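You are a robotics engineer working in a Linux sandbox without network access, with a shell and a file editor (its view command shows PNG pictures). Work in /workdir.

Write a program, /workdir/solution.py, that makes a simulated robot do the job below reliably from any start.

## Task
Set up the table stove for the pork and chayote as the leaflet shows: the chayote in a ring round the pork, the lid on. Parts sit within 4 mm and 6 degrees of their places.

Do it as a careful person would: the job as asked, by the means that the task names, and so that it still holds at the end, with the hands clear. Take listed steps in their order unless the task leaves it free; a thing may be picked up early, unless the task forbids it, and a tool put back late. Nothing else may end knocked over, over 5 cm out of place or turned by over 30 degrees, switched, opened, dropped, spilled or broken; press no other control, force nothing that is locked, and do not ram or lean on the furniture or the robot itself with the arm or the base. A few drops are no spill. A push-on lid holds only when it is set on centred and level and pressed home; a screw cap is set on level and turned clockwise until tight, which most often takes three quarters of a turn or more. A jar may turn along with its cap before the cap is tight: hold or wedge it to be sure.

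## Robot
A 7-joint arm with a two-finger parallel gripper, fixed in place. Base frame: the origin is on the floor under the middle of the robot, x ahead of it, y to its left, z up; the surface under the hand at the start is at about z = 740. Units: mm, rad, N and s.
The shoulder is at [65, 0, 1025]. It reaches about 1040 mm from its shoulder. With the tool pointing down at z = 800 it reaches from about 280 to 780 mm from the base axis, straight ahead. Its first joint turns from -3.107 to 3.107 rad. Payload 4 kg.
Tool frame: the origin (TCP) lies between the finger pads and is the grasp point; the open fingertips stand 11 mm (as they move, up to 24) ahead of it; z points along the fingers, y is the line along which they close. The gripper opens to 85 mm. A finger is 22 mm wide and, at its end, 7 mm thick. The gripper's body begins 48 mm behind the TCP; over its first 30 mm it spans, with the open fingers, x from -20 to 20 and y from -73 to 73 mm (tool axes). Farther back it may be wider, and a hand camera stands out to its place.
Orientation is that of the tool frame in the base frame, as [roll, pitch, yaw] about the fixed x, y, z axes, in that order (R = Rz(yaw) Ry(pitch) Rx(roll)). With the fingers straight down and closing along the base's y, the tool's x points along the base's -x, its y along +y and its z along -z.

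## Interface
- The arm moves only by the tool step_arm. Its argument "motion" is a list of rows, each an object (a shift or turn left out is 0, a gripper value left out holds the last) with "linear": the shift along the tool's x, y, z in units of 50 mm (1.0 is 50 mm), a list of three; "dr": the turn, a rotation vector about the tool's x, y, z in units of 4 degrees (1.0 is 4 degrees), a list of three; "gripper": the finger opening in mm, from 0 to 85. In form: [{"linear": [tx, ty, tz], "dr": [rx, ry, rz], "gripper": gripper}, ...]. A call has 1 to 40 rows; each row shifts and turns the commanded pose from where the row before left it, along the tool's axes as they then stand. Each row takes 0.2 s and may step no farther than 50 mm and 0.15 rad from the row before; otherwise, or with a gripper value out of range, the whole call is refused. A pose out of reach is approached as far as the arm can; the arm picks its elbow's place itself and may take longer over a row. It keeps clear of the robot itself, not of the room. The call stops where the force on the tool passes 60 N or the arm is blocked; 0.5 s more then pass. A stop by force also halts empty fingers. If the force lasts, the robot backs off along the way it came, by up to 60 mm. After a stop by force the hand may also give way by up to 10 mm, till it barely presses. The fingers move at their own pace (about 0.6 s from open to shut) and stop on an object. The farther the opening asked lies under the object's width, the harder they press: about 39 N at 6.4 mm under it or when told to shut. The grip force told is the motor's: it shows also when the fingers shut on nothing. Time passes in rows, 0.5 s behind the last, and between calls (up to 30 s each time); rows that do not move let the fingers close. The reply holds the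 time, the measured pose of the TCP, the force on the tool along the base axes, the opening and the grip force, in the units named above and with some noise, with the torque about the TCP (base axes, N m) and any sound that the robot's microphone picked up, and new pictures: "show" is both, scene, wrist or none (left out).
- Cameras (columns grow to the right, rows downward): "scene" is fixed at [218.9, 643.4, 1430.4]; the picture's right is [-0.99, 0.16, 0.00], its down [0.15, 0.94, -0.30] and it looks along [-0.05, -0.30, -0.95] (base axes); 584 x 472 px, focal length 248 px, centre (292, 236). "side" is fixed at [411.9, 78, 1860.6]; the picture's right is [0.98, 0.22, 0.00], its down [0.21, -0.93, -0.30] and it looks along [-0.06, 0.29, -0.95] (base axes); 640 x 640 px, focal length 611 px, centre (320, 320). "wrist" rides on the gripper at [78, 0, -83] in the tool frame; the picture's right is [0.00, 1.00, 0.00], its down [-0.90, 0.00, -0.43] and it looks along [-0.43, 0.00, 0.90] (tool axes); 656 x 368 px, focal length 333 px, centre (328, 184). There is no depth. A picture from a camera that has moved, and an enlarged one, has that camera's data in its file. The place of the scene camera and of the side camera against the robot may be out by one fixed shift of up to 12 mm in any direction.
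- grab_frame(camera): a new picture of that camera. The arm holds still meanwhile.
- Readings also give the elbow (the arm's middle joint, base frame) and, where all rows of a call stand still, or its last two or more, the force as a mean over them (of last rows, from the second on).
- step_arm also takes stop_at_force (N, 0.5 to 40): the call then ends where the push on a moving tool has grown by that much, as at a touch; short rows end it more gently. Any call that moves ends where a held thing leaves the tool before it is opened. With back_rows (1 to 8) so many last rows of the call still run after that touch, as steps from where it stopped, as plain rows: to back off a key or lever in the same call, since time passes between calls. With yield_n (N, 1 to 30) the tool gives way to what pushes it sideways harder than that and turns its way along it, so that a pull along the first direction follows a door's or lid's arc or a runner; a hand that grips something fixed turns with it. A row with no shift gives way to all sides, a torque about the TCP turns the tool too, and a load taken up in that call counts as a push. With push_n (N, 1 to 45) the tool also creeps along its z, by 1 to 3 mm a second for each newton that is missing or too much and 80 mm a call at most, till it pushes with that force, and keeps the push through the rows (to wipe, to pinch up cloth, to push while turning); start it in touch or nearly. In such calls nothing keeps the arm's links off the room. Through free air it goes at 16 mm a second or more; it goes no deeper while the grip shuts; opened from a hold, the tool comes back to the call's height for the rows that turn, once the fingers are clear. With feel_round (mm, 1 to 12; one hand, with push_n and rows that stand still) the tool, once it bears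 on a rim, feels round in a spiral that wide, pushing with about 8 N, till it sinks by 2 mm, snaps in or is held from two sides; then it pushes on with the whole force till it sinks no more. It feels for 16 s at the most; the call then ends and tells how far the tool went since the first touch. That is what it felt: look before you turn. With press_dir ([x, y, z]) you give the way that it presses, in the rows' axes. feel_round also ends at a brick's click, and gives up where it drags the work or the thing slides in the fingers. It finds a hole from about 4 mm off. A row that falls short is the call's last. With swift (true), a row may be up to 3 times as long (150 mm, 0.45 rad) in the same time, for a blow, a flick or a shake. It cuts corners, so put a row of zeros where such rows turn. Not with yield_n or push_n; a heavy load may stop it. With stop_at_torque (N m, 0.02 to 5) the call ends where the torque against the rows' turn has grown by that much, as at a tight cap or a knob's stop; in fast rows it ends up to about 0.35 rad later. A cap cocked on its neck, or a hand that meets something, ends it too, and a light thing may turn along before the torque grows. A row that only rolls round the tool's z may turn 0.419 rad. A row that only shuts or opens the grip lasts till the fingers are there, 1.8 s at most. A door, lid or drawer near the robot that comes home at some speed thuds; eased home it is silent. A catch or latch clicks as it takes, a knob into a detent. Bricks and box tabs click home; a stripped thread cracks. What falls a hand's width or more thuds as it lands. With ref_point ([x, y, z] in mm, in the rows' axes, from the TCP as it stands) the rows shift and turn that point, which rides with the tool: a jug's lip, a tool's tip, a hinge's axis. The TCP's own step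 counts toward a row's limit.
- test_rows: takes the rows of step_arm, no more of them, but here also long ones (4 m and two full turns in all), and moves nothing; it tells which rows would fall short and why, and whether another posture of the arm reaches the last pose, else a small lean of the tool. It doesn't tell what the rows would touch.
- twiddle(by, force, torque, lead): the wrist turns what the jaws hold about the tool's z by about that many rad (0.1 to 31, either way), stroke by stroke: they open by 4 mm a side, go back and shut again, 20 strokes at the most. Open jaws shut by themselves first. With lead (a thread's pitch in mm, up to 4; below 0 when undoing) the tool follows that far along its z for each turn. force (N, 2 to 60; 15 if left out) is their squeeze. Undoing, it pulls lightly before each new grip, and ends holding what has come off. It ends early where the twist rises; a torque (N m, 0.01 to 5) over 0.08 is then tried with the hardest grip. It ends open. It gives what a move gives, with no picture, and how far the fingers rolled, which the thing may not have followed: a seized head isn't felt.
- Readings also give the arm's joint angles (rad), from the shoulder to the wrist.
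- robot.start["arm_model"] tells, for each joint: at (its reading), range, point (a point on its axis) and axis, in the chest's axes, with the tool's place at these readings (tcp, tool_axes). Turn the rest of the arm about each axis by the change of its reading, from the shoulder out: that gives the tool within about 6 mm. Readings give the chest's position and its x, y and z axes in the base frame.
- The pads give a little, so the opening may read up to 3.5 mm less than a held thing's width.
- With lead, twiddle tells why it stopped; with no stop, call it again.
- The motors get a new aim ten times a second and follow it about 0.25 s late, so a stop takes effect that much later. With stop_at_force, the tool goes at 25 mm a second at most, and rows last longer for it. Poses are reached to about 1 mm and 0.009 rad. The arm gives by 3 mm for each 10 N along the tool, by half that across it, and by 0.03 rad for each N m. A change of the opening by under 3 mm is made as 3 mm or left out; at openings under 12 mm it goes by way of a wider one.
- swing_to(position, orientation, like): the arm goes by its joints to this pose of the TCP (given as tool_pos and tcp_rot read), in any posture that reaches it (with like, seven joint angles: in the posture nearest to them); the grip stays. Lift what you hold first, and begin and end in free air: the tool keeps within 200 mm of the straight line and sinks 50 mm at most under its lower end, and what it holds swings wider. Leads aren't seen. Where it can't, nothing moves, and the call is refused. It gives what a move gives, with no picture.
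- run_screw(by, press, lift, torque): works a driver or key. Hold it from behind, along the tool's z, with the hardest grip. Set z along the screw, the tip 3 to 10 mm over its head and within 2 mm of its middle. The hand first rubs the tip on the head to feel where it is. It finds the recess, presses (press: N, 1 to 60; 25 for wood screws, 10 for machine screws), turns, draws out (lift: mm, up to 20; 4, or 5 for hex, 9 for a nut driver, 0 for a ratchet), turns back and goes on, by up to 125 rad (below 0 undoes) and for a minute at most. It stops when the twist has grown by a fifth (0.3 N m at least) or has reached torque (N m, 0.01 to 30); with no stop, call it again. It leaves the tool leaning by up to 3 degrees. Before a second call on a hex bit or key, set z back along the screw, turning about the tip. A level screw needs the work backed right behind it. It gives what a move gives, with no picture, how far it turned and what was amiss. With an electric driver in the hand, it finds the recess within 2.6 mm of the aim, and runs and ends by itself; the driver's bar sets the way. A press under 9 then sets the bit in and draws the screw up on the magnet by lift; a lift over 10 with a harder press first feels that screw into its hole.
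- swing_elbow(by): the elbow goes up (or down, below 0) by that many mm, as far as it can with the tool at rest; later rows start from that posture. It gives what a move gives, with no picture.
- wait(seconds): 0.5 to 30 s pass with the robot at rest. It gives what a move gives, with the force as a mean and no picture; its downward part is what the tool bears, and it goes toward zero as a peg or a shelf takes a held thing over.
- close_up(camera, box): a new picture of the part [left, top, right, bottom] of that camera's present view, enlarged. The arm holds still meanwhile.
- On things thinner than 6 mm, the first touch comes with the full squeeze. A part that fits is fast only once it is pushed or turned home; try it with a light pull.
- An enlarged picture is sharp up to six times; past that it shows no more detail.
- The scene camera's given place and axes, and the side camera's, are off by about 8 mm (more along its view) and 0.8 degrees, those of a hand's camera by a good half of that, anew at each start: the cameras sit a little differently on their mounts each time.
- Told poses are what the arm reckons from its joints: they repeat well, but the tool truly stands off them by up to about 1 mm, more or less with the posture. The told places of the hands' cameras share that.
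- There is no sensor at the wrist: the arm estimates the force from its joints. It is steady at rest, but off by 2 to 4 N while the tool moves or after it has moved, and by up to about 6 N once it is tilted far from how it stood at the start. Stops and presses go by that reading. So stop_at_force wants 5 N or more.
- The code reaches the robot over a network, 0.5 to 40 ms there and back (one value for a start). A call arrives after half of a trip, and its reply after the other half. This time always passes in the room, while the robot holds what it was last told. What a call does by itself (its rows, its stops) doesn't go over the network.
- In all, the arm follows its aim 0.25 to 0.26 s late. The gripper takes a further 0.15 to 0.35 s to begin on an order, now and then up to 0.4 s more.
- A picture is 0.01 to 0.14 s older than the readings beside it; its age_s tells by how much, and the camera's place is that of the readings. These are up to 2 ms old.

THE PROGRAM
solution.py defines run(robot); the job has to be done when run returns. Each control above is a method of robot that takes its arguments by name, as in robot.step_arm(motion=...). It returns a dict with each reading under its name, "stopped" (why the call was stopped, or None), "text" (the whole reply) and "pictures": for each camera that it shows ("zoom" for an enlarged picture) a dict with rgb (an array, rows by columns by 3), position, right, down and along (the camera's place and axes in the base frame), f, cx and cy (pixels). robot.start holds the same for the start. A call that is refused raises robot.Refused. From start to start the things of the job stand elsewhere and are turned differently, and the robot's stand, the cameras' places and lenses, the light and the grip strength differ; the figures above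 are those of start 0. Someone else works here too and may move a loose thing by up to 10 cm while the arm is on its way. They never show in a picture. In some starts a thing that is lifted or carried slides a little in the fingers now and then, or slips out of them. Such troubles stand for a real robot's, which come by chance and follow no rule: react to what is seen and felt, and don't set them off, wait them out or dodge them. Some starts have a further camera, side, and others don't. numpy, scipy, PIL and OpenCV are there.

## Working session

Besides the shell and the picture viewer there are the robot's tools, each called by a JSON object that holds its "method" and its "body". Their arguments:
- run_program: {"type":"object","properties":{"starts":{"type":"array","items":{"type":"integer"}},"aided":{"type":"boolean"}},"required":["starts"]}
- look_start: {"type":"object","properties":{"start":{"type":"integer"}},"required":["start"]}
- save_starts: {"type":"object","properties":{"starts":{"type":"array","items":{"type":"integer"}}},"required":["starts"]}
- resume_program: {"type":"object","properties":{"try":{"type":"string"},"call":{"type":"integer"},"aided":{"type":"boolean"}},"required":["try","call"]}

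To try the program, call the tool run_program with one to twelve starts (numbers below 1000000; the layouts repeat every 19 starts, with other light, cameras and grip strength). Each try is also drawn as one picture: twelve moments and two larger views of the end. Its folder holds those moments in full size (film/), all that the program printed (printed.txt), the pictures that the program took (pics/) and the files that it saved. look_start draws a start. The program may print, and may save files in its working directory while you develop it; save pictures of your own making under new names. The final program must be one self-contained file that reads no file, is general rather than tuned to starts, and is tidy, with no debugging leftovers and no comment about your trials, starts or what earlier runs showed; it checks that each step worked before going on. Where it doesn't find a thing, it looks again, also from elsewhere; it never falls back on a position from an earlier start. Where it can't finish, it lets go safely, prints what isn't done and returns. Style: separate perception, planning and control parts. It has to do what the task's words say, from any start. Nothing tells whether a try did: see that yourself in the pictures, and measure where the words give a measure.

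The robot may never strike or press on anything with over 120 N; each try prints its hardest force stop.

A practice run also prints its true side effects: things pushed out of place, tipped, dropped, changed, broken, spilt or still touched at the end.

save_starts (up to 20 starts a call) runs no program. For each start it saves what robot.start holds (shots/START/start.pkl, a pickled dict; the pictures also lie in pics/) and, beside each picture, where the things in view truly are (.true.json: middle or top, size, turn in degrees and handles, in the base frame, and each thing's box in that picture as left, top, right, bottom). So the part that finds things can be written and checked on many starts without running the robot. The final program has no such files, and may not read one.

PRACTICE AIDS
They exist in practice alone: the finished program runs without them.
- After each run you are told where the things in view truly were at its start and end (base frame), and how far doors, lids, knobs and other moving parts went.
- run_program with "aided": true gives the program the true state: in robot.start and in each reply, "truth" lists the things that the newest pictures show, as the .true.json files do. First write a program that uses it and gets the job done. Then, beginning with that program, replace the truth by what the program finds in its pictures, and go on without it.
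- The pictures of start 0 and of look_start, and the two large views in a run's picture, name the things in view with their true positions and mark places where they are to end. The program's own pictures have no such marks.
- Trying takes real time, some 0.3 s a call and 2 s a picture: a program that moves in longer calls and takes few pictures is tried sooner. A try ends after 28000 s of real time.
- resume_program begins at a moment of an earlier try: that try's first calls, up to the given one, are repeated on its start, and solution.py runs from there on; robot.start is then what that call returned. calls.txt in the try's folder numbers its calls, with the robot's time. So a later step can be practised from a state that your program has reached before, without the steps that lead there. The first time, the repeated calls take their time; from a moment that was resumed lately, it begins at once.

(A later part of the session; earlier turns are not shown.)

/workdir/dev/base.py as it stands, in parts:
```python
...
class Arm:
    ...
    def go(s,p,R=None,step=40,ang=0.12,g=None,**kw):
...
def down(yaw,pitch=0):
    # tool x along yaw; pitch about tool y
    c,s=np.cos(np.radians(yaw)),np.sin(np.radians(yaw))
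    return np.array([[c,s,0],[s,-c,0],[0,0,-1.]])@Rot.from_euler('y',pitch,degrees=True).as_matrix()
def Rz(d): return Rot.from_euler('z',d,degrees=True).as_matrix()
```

View /workdir/dev/leaf.png

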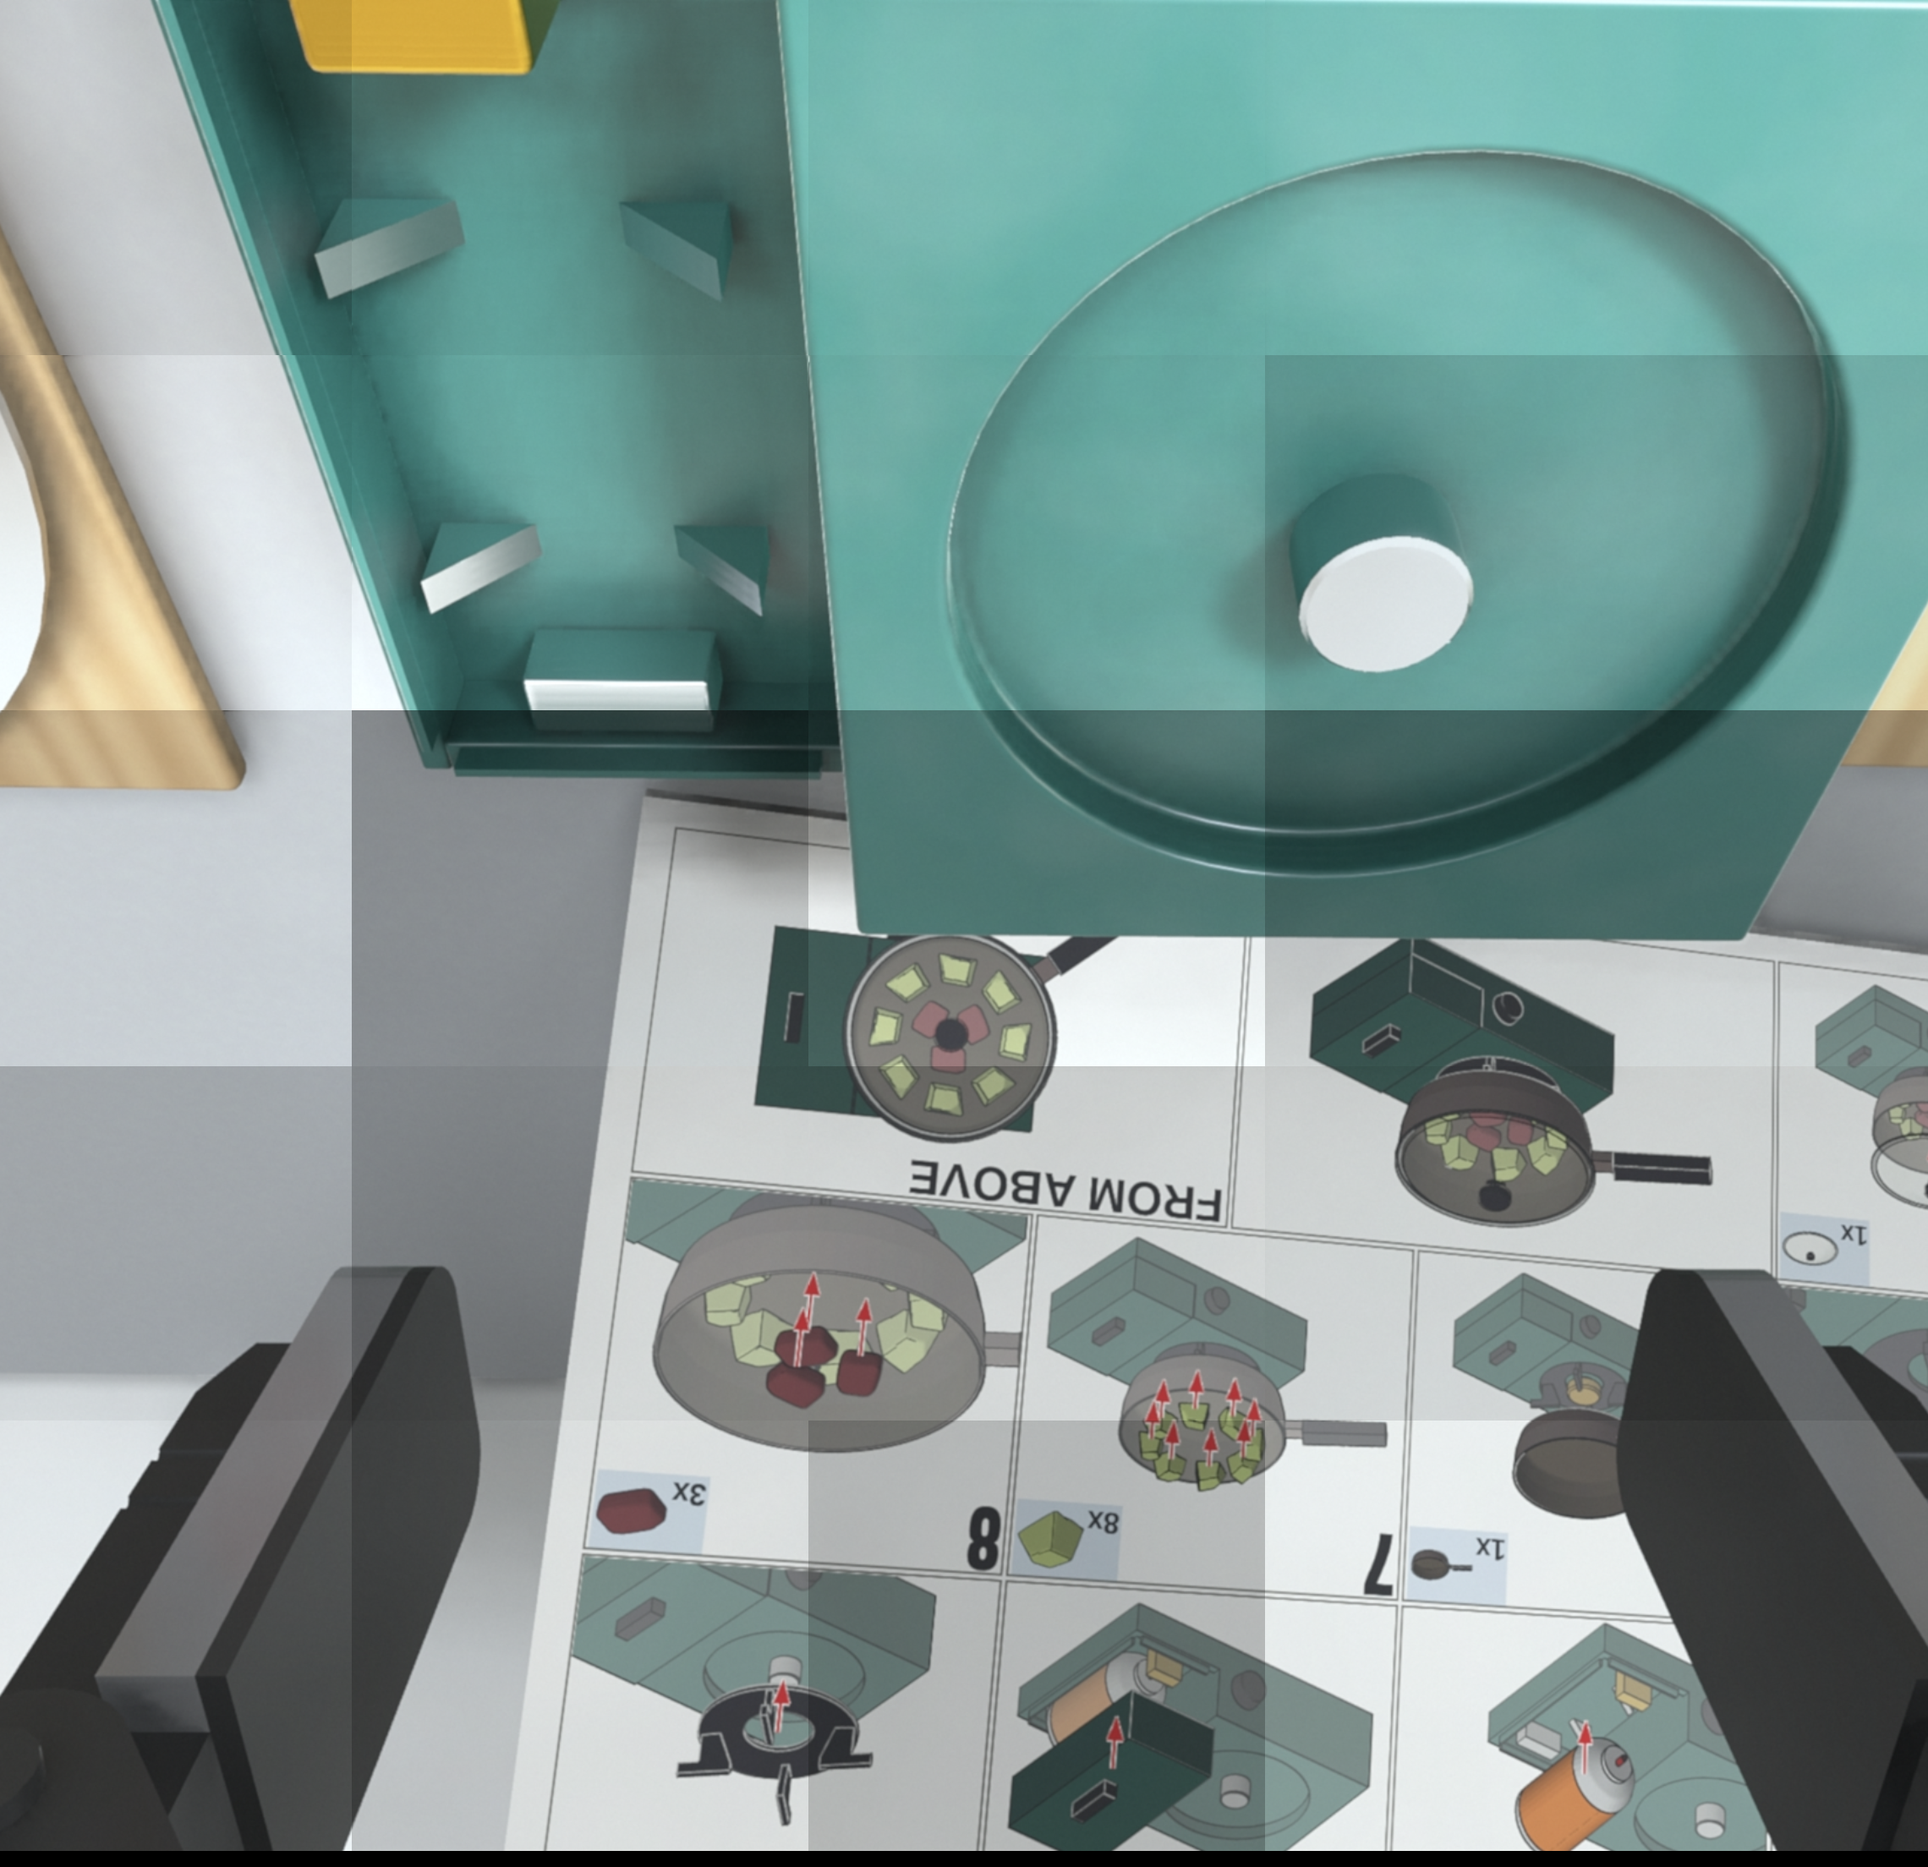

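```bash
cd /workdir; cat dev/base.py > solution.py; cat >> solution.py <<'E'
def run(robot):
    a=Arm(robot)
    st=[t for t in robot.start['truth'] if t['name']=='table stove'][0]
    c=np.array(st['centre']); S=Rz(st['yaw'])
    p=c+S@[-40,60,0]; p[2]=1100
    R=down(st['yaw']-90,-25)
    o=a.go(p,R,show='wrist')
    print([t['name'] for t in o['truth']])
    for y in range(0,300,58):
      for x in range(90,560,105):
        o=robot.close_up(camera='wrist',box=[x,y,x+109,y+61])
    print([t['name'] for t in o['truth']])
    o=a.go([520,-150,950],down(180),show='wrist')
    print(o['truth'])
E
cat > dev/stitch.py <<'E'
import json,cv2,glob,numpy as np
def stitch(files,K=6):
  M=np.zeros((368*K,656*K,3),np.uint8)
  for f in files:
    im=cv2.imread(f); j=json.load(open(f[:-3]+'json'))
    s=333.1*K/j['f']
    A=np.array([[s,0,328*K-s*j['cx']],[0,s,184*K-s*j['cy']]])
    w=cv2.warpAffine(im,A,(656*K,368*K)); m=cv2.warpAffine(np.ones(im.shape[:2],np.uint8)*255,A,(656*K,368*K))==255
    M[m]=w[m]
  return M
E
```

```text
(no output)
```

{"method": "run_program", "body": {"starts": [1], "aided": true}}

```text
start 1: the program ran to its end; ended at 6 s after 32 calls; force stops 0; side effects: none; picture: runs/004_start1/film.png
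truly, at the start (base frame, mm): table stove middle [544.0, 230.0, 784.0], turned -89.0 degrees; gas cartridge middle [352.0, 468.0, 783.0], turned -90.0 degrees; cartridge cover middle [418.0, -306.0, 782.0], turned 101.0 degrees; stove pan support middle [361.0, -65.0, 771.0], turned -90.0 degrees; brass burner head middle [609.0, -289.0, 758.0], turned -19.0 degrees; small deep pan middle [470.0, 616.0, 781.0], turned -90.0 degrees; raw chayote piece middle [376.0, 328.0, 764.0], turned 0.0 degrees; raw chayote piece middle [312.0, 328.0, 764.0], turned 8.0 degrees; raw chayote piece middle [376.0, 279.0, 764.0], turned -8.0 degrees; raw chayote piece middle [312.0, 279.0, 764.0], turned 0.0 degrees; raw chayote piece middle [376.0, 230.0, 764.0], turned 8.0 degrees; raw chayote piece middle [312.0, 230.0, 764.0], turned -8.0 degrees; raw chayote piece middle [376.0, 181.0, 764.0], turned 0.0 degrees; raw chayote piece middle [312.0, 181.0, 764.0], turned 8.0 degrees; pork collar piece middle [307.0, 78.0, 759.0], turned 46.0 degrees; pork collar piece middle [312.0, 132.0, 759.0], turned 0.0 degrees
truly, at the end (base frame, mm): table stove middle [544.0, 230.0, 784.0], turned -89.0 degrees; gas cartridge middle [352.0, 468.0, 783.0], turned -90.0 degrees; cartridge cover middle [418.0, -306.0, 782.0], turned 101.0 degrees; stove pan support middle [361.0, -65.0, 771.0], turned -90.0 degrees; brass burner head middle [609.0, -289.0, 758.0], turned -19.0 degrees; small deep pan middle [470.0, 616.0, 781.0], turned -90.0 degrees; raw chayote piece middle [376.0, 328.0, 764.0], turned 0.0 degrees; raw chayote piece middle [312.0, 328.0, 764.0], turned 8.0 degrees; raw chayote piece middle [376.0, 279.0, 764.0], turned -8.0 degrees; raw chayote piece middle [312.0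, 279.0, 764.0], turned 0.0 degrees; raw chayote piece middle [376.0, 230.0, 764.0], turned 8.0 degrees; raw chayote piece middle [312.0, 230.0, 764.0], turned -8.0 degrees; raw chayote piece middle [376.0, 181.0, 764.0], turned 0.0 degrees; raw chayote piece middle [312.0, 181.0, 764.0], turned 8.0 degrees; pork collar piece middle [307.0, 78.0, 759.0], turned 46.0 degrees; pork collar piece middle [312.0, 132.0, 759.0], turned 0.0 degrees
ece', 'pork collar piece']
go [ 520. -150.  950.] err [ 0.8  0.  -0.5] [ 0.32 -0.11  0.44] F [-0.3, 0.7, -0.2] q [-0.799, 0.635, -0.81, 1.499, 0.471, 1.211, 3.068] t 5.5
[{'name': 'table stove', 'centre': [544.0, 230.0, 784.0], 'size': [285.0, 199.0, 88.0], 'yaw': -89.0, 'tilt': 0, 'foot_top_z': [740.0, 828.0]}, {'name': 'gas cartridge', 'centre': [352.0, 468.0, 783.0], 'size': [66.0, 131.0, 66.0], 'yaw': -90.0, 'tilt': 2, 'foot_top_z': [749.0, 817.0]}, {'name': 'cartridge cover', 'centre': [418.0, -306.0, 782.0], 'size': [98.0, 185.0, 64.0], 'yaw': 101.0, 'tilt': 0, 'foot_top_z': [750.0, 814.0]}, {'name': 'stove pan support', 'centre': [361.0, -65.0, 771.0], 'size': [142.0, 142.0, 42.0], 'yaw': -90.0, 'tilt': 0, 'foot_top_z': [750.0, 792.0]}, {'name': 'brass burner head', 'centre': [609.0, -289.0, 758.0], 'size': [55.0, 55.0, 16.0], 'yaw': -19.0, 'tilt': 0, 'foot_top_z': [750.0, 766.0]}, {'name': 'small deep pan', 'centre': [470.0, 616.0, 781.0], 'size': [220.0, 355.0, 62.0], 'yaw': -90.0, 'tilt': 0, 'foot_top_z': [750.0, 812.0]}, {'name': 'raw chayote piece', 'centre': [376.0, 328.0, 764.0], 'size': [42.0, 33.0, 28.0], 'yaw': 0.0, 'tilt': 0, 'foot_top_z': [750.0, 778.0]}, {'name': 'raw chayote piece', 'centre': [312.0, 328.0, 764.0], 'size': [42.0, 33.0, 28.0], 'yaw': 8.0, 'tilt': 0, 'foot_top_z': [750.0, 778.0]}, {'name': 'raw chayote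 piece', 'centre': [376.0, 279.0, 764.0], 'size': [42.0, 33.0, 28.0], 'yaw': -8.0, 'tilt': 0, 'foot_top_z': [750.0, 778.0]}, {'name': 'raw chayote piece', 'centre': [312.0, 279.0, 764.0], 'size': [42.0, 33.0, 28.0], 'yaw': 0.0, 'tilt': 0, 'foot_top_z': [750.0, 778.0]}, {'name': 'raw chayote piece', 'centre': [376.0, 230.0, 764.0], 'size': [42.0, 33.0, 28.0], 'yaw': 8.0, 'tilt': 0, 'foot_top_z': [750.0, 778.0]}, {'name': 'raw chayote piece', 'centre': [312.0, 230.0, 764.0], 'size': [42.0, 33.0, 28.0], 'yaw': -8.0, 'tilt': 0, 'foot_top_z': [750.0, 778.0]}, {'name': 'raw chayote piece', 'centre': [376.0, 181.0, 764.0], 'size': [42.0, 33.0, 28.0], 'yaw': 0.0, 'tilt': 0, 'foot_top_z': [750.0, 778.0]}, {'name': 'raw chayote piece', 'centre': [312.0, 181.0, 764.0], 'size': [42.0, 33.0, 28.0], 'yaw': 8.0, 'tilt': 0, 'foot_top_z': [750.0, 778.0]}, {'name': 'pork collar piece', 'centre': [307.0, 78.0, 759.0], 'size': [37.0, 28.0, 17.0], 'yaw': 46.0, 'tilt': 0, 'foot_top_z': [750.0, 767.0]}, {'name': 'pork collar piece', 'centre': [312.0, 132.0, 759.0], 'size': [37.0, 28.0, 17.0], 'yaw': 0.0, 'tilt': 0, 'foot_top_z': [750.0, 767.0]}]
```

```bash
cd /workdir; python3 -c "
import sys; sys.path.insert(0,'dev')
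from stitch import *
M=stitch(sorted(glob.glob('runs/004_start1/pics/*zoom.png')))
cv2.imwrite('dev/leaf.png',M[::-1,::-1])"
```

```text
(no output)
```

View /workdir/dev/leaf.png

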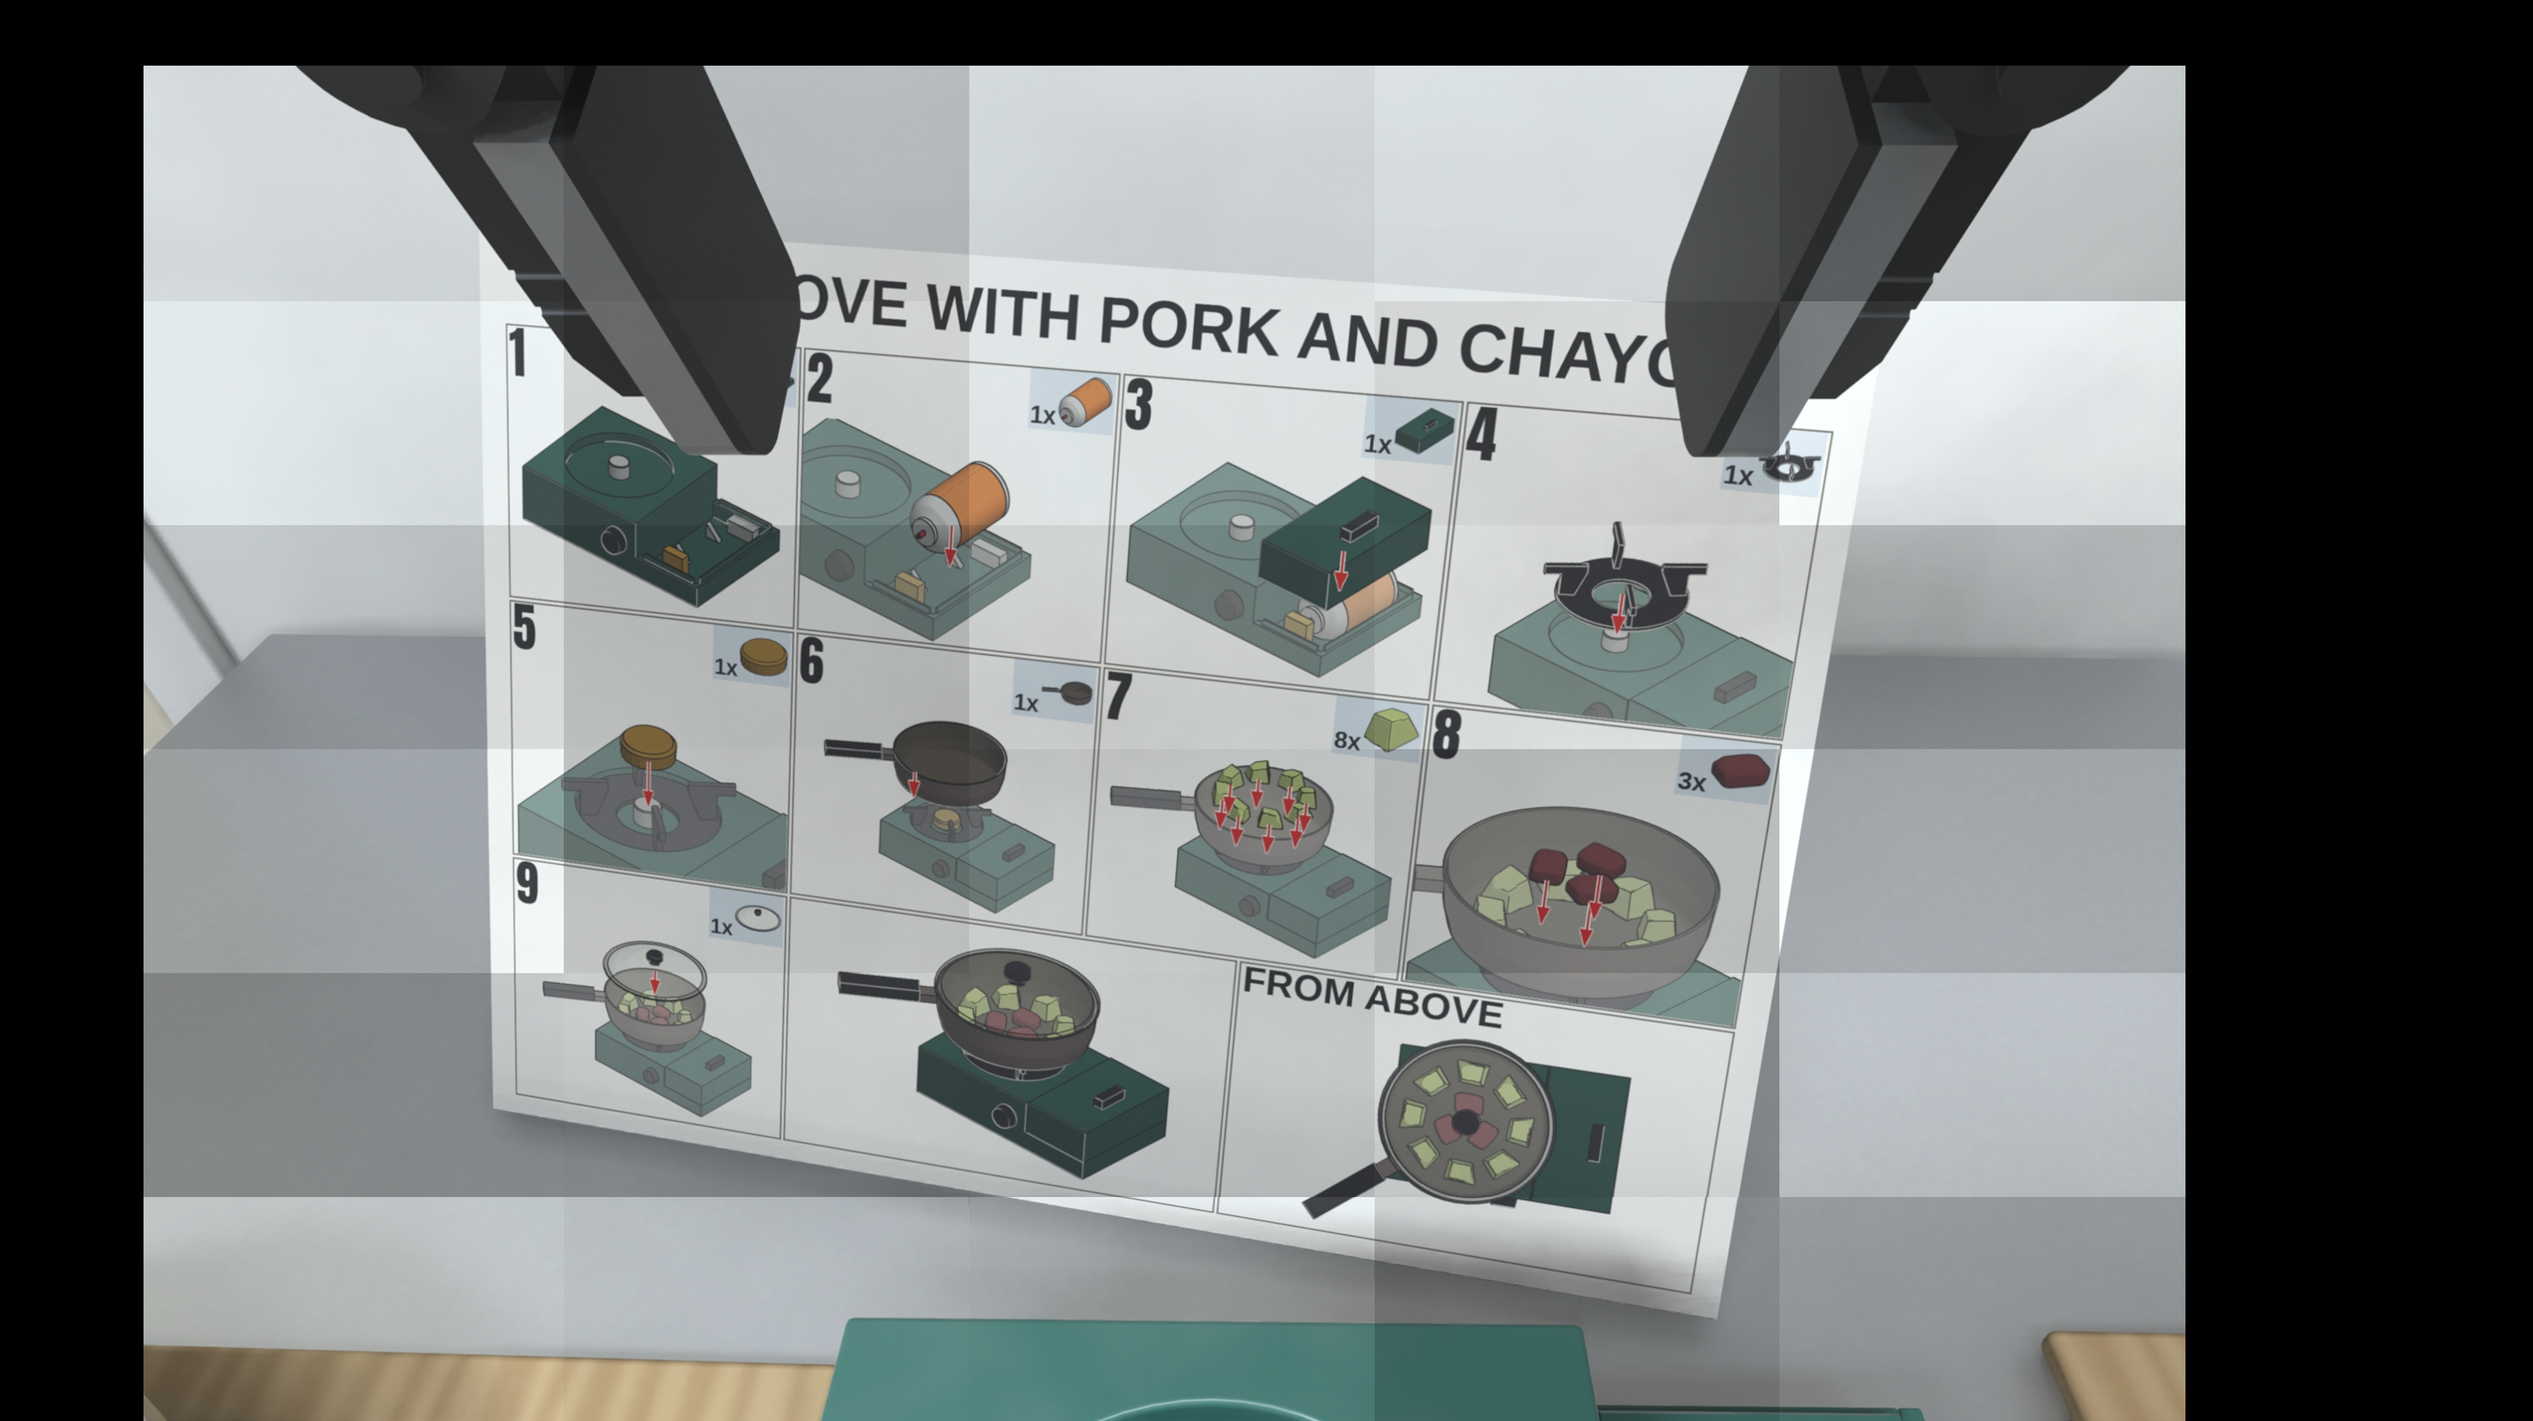

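```bash
cd /workdir; python3 - <<'E'
import cv2,numpy as np
from scipy.optimize import least_squares
from scipy.spatial.transform import Rotation as Rot
im=cv2.imread('dev/leaf.png'); k=3936/2576
P=np.array([(515,329),(1864,438),(1719.5,1315),(525,1112)])*k
f=333.1*6; c=np.array([328*6,184*6])
def pr(x):
    X=np.array([[0,0,0],[400,0,0],[400,x[6],0],[0,x[6],0]])@Rot.from_rotvec(x[:3]).as_matrix().T+x[3:6]
    return X[:,:2]/X[:,2:]*f+c
r=least_squares(lambda x:(pr(x)-P).ravel(),[0,0,0,-200,-100,400,250]); print(r.x,r.fun)
S=12
H=cv2.getPerspectiveTransform(np.float32(P),np.float32(np.array([[0,0],[400,0],[400,r.x[6]],[0,r.x[6]]])*S-[270*S,175*S]))
cv2.imwrite('dev/above.png',cv2.warpPerspective(im,H,(115*S,85*S),flags=cv2.INTER_CUBIC))
S=5
H=cv2.getPerspectiveTransform(np.float32(P),np.float32(np.array([[0,0],[400,0],[400,r.x[6]],[0,r.x[6]]])*S))
cv2.imwrite('dev/leafr.png',cv2.warpPerspective(im,H,(400*S,260*S),flags=cv2.INTER_CUBIC))
E
```

```text
[ 1.69257955e-01  1.44507955e-01  1.02927644e-01 -2.39276443e+02
 -1.21916310e+02  4.04807600e+02  2.61127912e+02] [-0.24056044 -0.61601561 -0.72532375  0.4259812   0.75691186  0.2049172
  0.33903469 -0.09379775]
```

View /workdir/dev/above.png

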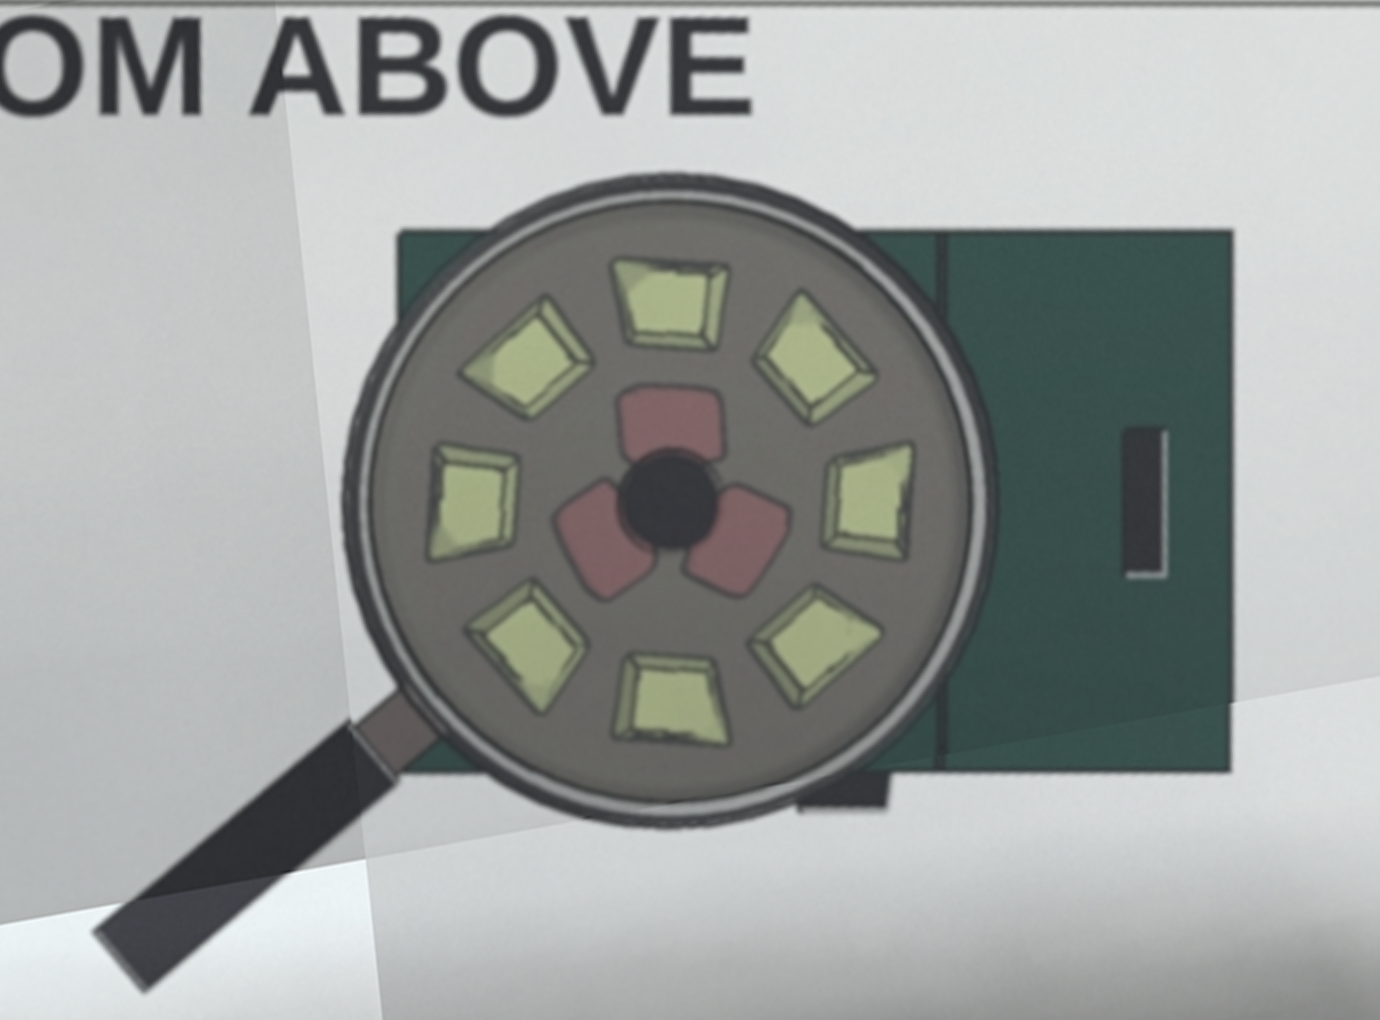

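{"method": "look_start", "body": {"start": 16}}

```text
t: 0.0
tool_pos: [441.5, 127.2, 1066.0]
tcp_rot: [-3.141, -0.002, -3.141]
ft_force: [0.0, 0.0, 0.0]
ft_torque: [0.0, 0.0, 0.0]
finger_gap: 85.3
gripper_force: 0.1
joint angles: [-0.436, 0.419, -1.122, 1.511, 0.379, 1.45, 2.443]
elbow: [207.0, -77.9, 1411.0]
chest position: [0.0, 0.1, 1024.8]
chest axes: [[1.0, 0.0004, 0.0], [-0.0004, 1.0, 0.0], [0.0, 0.0, 1.0]]
pictures: runs/005_start16/pics/000_scene.png, runs/005_start16/pics/000_wrist.png, runs/005_start16/pics/000_side.png
```

```bash
cd /workdir; df -h . | tail -1; cat > dev/base.py <<'E'
import numpy as np, cv2, pickle
from scipy.spatial.transform import Rotation as Rot
SH=np.array([60.,0,1025])
def wrap(a): return (a+np.pi)%(2*np.pi)-np.pi
def Rz(d): return Rot.from_euler('z',d,degrees=True).as_matrix()
def down(yaw,pitch=0,roll=0):
    c,s=np.cos(np.radians(yaw)),np.sin(np.radians(yaw))
    return np.array([[c,s,0],[s,-c,0],[0,0,-1.]])@Rot.from_euler('x',roll,degrees=True).as_matrix()@Rot.from_euler('y',pitch,degrees=True).as_matrix()
def split(R):
    z=R[:,2]; ax=np.cross([0,0,-1.],z); n=np.linalg.norm(ax)
    sw=ax/n*np.arctan2(n,-z[2]) if n>1e-9 else np.zeros(3)
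    F=Rot.from_rotvec(-sw).as_matrix()@R
    return sw,np.arctan2(F[1,0],F[0,0])
def azim(p): return np.arctan2(p[1]-SH[1],p[0]-SH[0])
def reach(p,R): return np.linalg.norm(p-310*R[:,2]-SH)
def relyaw(p,R): return wrap(split(R)[1]-azim(p-310*R[:,2]))
LOG=[]
class Arm:
    def __init__(s,robot):
        s.r=robot; s.tag='start'; s.up(robot.start)
    def up(s,o):
        if 'tool_pos' in o:
            s.o=o; s.p=np.array(o['tool_pos'],float); s.R=Rot.from_euler('xyz',o['tcp_rot']).as_matrix()
        if o.get('truth'): s.truth=o['truth']
        e={k:v for k,v in o.items() if k!='pictures'}; e['tag']=s.tag; e['p']=s.p; e['R']=s.R
        e['pictures']={k:dict(v,rgb=cv2.imencode('.png',v['rgb'])[1]) for k,v in (o.get('pictures') or {}).items()}
        LOG.append(e)
        return o
    def save(s): pickle.dump(LOG,open('log.pkl','wb'))
    def path(s,p,R,step,ang):
        sw0,y0=split(s.R); sw1,y1=split(R)
        r0=relyaw(s.p,s.R); q7=s.o['joint angles'][6]
        if abs(r0-q7)>np.pi: r0+=2*np.pi*np.sign(q7)
        dy=relyaw(p,R)-r0+wrap(azim(p-310*R[:,2])-azim(s.p-310*s.R[:,2]))
        n=int(max(1,np.ceil(np.linalg.norm(p-s.p)/step),np.ceil(np.hypot(dy,np.linalg.norm(sw1-sw0))/ang)))
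        return [(s.p+(p-s.p)*t,Rot.from_rotvec(sw0+(sw1-sw0)*t).as_matrix()@down(np.degrees(y0+dy*t))) for t in np.arange(1,n+1)/n]
    def go(s,p,R=None,step=40,ang=0.12,g=None,rest=1,quiet=False,**kw):
        R=s.R if R is None else R; p=np.array(p,float)
        rows=[]; p0,R0=s.p,s.R
        for p1,R1 in s.path(p,R,step,ang):
            rows.append({'linear':list(R0.T@(p1-p0)/50),'dr':list(np.degrees(Rot.from_matrix(R0.T@R1).as_rotvec())/4)}); p0,R0=p1,R1
        if g is not None: rows[0]['gripper']=g
        rows+=[{'linear':[0,0,0]}]*rest
        while rows:
            k2=dict(kw)
            if len(rows)>40: k2.pop('show',None)
            o=s.up(s.r.step_arm(motion=rows[:40],**k2)); rows=rows[40:]
            if o['stopped']: print('STOP',o['stopped']); break
        if not quiet: print(s.tag,'go',p.round(1),'err',(s.p-p).round(1),np.degrees(Rot.from_matrix(s.R@R.T).as_rotvec()).round(2),'F',o['ft_force'],o['ft_torque'],'gap',o['finger_gap'],o['gripper_force'],'q',o['joint angles'],'t',o['t'])
        return o
    def grip(s,g,**kw):
        o=s.up(s.r.step_arm(motion=[{'gripper':g}],**kw)); print('grip',g,o['finger_gap'],o['gripper_force'],o['ft_force'],o['ft_torque']); return o
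    def zoom(s,pic,T,rad):
        d=np.array(T)-pic['position']; z=d@pic['along']
        u=pic['cx']+pic['f']*(d@pic['right'])/z; v=pic['cy']+pic['f']*(d@pic['down'])/z; h=min(184,max(31,rad*pic['f']/z)); w=h*656/368
        u=np.clip(u,w,656-w); v=np.clip(v,h,368-h)
        return s.up(s.r.close_up(camera='wrist',box=[int(u-w),int(v-h),int(u+w),int(v+h)]))
    def view(s,T,d,yaw,pitch=0,rad=None):
        R=down(yaw,pitch); a=R@np.array([-0.43,0,0.903])-0.1*R@np.array([-0.903,0,-0.43])
        p=np.array(T)-d*a-R@[78,0,-83]
        if reach(p,R)>725 or abs(relyaw(p,R))>2.9 or reach(p,R)<270: print('skip',s.tag,yaw,pitch); return
        o=s.go(p,R,show='wrist',rest=2)
        if rad: s.zoom(o['pictures']['wrist'],T,rad)
        return o
    def find(s,name,i=0): return [t for t in s.truth if name in t['name']][i]
E
cat dev/base.py > solution.py; cat >> solution.py <<'E'
def run(robot):
    a=Arm(robot)
    try:
        for name,i,d,rad in [('table stove',0,330,None),('deep pan',0,380,None),('gas',0,280,80),('chayote',0,260,32),('chayote',6,260,32),('pork',0,260,32),('pork',1,260,32),('support',0,260,85),('lid',0,300,None),('burner',0,260,36),('cover',0,290,115)]:
            a.tag=name+str(i)
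            T=np.array(a.find(name,i)['centre']) if name!='lid' else np.array([550,-100,770.])
            az=np.degrees(azim(T))
            for yaw,pitch in [(160,0),(150,-25),(100,-25),(80,0),(60,22),(0,0),(0,-25),(-80,0),(-100,-25),(-150,-25)][::1 if a.o['joint angles'][6]>0 else -1]:
                a.view(T,d+(40 if pitch<0 else 0),az+yaw,pitch,rad)
            a.go([*a.p[:2],1000])
    finally: a.save()
E
```

```text
/dev/vda        252G  1.5G   80G   2% /
```

{"method": "run_program", "body": {"starts": [1], "aided": true}}

```text
start 1: the program ran to its end; ended at 239 s after 174 calls; force stops 0; side effects: none; picture: runs/006_start1/film.png
truly, at the start (base frame, mm): table stove middle [544.0, 230.0, 784.0], turned -89.0 degrees; gas cartridge middle [352.0, 468.0, 783.0], turned -90.0 degrees; cartridge cover middle [418.0, -306.0, 782.0], turned 101.0 degrees; stove pan support middle [361.0, -65.0, 771.0], turned -90.0 degrees; brass burner head middle [609.0, -289.0, 758.0], turned -19.0 degrees; small deep pan middle [470.0, 616.0, 781.0], turned -90.0 degrees; raw chayote piece middle [376.0, 328.0, 764.0], turned 0.0 degrees; raw chayote piece middle [312.0, 328.0, 764.0], turned 8.0 degrees; raw chayote piece middle [376.0, 279.0, 764.0], turned -8.0 degrees; raw chayote piece middle [312.0, 279.0, 764.0], turned 0.0 degrees; raw chayote piece middle [376.0, 230.0, 764.0], turned 8.0 degrees; raw chayote piece middle [312.0, 230.0, 764.0], turned -8.0 degrees; raw chayote piece middle [376.0, 181.0, 764.0], turned 0.0 degrees; raw chayote piece middle [312.0, 181.0, 764.0], turned 8.0 degrees; pork collar piece middle [307.0, 78.0, 759.0], turned 46.0 degrees; pork collar piece middle [312.0, 132.0, 759.0], turned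 0.0 degrees
truly, at the end (base frame, mm): table stove middle [544.0, 230.0, 784.0], turned -89.0 degrees; gas cartridge middle [352.0, 468.0, 783.0], turned -90.0 degrees; cartridge cover middle [418.0, -306.0, 782.0], turned 101.0 degrees; stove pan support middle [361.0, -65.0, 771.0], turned -90.0 degrees; brass burner head middle [609.0, -289.0, 758.0], turned -19.0 degrees; small deep pan middle [470.0, 616.0, 781.0], turned -90.0 degrees; raw chayote piece middle [376.0, 328.0, 764.0], turned 0.0 degrees; raw chayote piece middle [312.0, 328.0, 764.0], turned 8.0 degrees; raw chayote piece middle [376.0, 279.0, 764.0], turned -8.0 degrees; raw chayote piece middle [312.0, 279.0, 764.0], turned 0.0 degrees; raw chayote piece middle [376.0, 230.0, 764.0], turned 8.0 degrees; raw chayote piece middle [312.0, 230.0, 764.0], turned -8.0 degrees; raw chayote piece middle [376.0, 181.0, 764.0], turned 0.0 degrees; raw chayote piece middle [312.0, 181.0, 764.0], turned 8.0 degrees; pork collar piece middle [307.0, 78.0, 759.0], turned 46.0 degrees; pork collar piece middle [312.0, 132.0, 759.0], turned 0.0 degrees
.88, -0.126, 0.963, 0.522, 1.438, 1.229] t 210.8
burner0 go [ 552.2 -198.9  929.9] err [-1.1 -0.   0.2] [ 0.16 -0.12 -0.17] F [1.2, 0.8, -0.8] [-0.07, 0.05, 0.06] gap 85.2 0.0 q [-0.44, 0.475, -0.325, 1.775, 0.724, 0.74, 1.796] t 213.4
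burner0 go [ 602.1 -281.4  921. ] err [ 0.  -0.5 -1. ] [ 0.05 -0.23  0.06] F [0.5, 0.8, 0.0] [-0.09, -0.12, 0.15] gap 85.2 0.2 q [-0.749, 0.908, -0.661, 1.004, 0.515, 1.374, 2.503] t 215.3
burner0 go [ 602.1 -281.9 1000. ] err [0.3 0.7 1.3] [-0.04 -0.04  0.11] F [-0.4, 0.2, -0.2] [0.02, -0.19, 0.1] gap 85.2 0.0 q [-0.71, 0.857, -0.667, 0.817, 0.487, 1.581, 2.553] t 216.5
cover0 go [ 407.9 -288.1  973.3] err [-0.6  0.5 -0.5] [ 0.11  0.16 -0.36] F [1.2, 0.5, -1.0] [-0.14, 0.19, 0.0] gap 85.2 0.0 q [-1.152, 0.501, -0.7, 1.573, 0.337, 1.197, 2.466] t 218.4
cover0 go [ 375.4 -185.6  975.3] err [ 0.9 -0.6  0.8] [-0.03 -0.21  0.1 ] F [0.1, 0.3, -1.8] [-0.08, -0.13, 0.17] gap 85.2 0.2 q [-0.737, 0.091, -0.539, 2.135, 0.611, 0.784, 1.707] t 220.4
cover0 go [ 482.9 -195.9  975.3] err [-0.8  1.1 -1. ] [-0.48  0.38  0.07] F [-0.2, 0.5, -0.8] [-0.17, -0.09, 0.2] gap 85.2 0.0 q [-0.384, 0.56, -0.354, 1.473, 0.59, 1.4, 0.916] t 223.0
cover0 go [ 433.8 -293.   973.3] err [-0.2 -0.8 -0.5] [ 0.25 -0.16 -0.  ] F [0.0, -0.1, -0.1] [0.03, 0.11, -0.03] gap 85.2 0.1 q [-0.918, 0.489, -0.379, 1.497, 0.18, 1.192, 1.203] t 225.0
cover0 go [ 368.4 -323.6  967.1] err [ 0.4 -0.4  0.1] [-0.02 -0.19 -0.2 ] F [1.4, -0.9, 0.1] [0.42, 0.06, -0.03] gap 85.2 0.1 q [-1.391, 0.391, -0.436, 1.761, -0.264, 0.942, 1.477] t 227.0
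cover0 go [ 433.6 -319.3  973.3] err [-0.5  1.2 -0.1] [-0.16  0.13 -0.1 ] F [-0.9, 0.4, 0.1] [0.0, -0.23, 0.13] gap 85.2 0.1 q [-0.75, 0.49, -0.07, 1.45, 0.04, 1.201, -0.033] t 230.0
skip cover0 -40.52212042615036 -25
cover0 go [ 407.6 -323.7  973.3] err [-0.1 -1.  -0.1] [ 0.29 -0.07  0.03] F [1.3, 1.4, 0.0] [-0.07, 0.34, 0.3] gap 85.2 0.2 q [-0.576, 0.461, 0.276, 1.511, -0.136, 1.19, -1.229] t 233.4
cover0 go [ 319.4 -387.2  975.3] err [ 0.2  0.2 -0.3] [ 0.08 -0.06  0.04] F [2.0, -0.1, 0.2] [-0.01, 0.2, 0.06] gap 85.2 0.1 q [-1.072, 0.531, 0.281, 1.491, -0.545, 1.377, -0.951] t 235.4
cover0 go [ 292.4 -282.7  975.3] err [-0.1 -0.1 -0.5] [0.06 0.18 0.07] F [0.3, -2.1, 0.6] [0.26, -0.2, 0.17] gap 85.2 0.0 q [-0.808, 0.061, 0.408, 2.161, -0.576, 0.778, -1.726] t 238.0
cover0 go [ 292.3 -282.8 1000. ] err [0.2 0.1 0.4] [0. 0. 0.] F [0.6, -1.6, -0.2] [0.24, 0.03, 0.06] gap 85.2 0.0 q [-0.792, 0.017, 0.408, 2.105, -0.506, 0.848, -1.819] t 239.0
```

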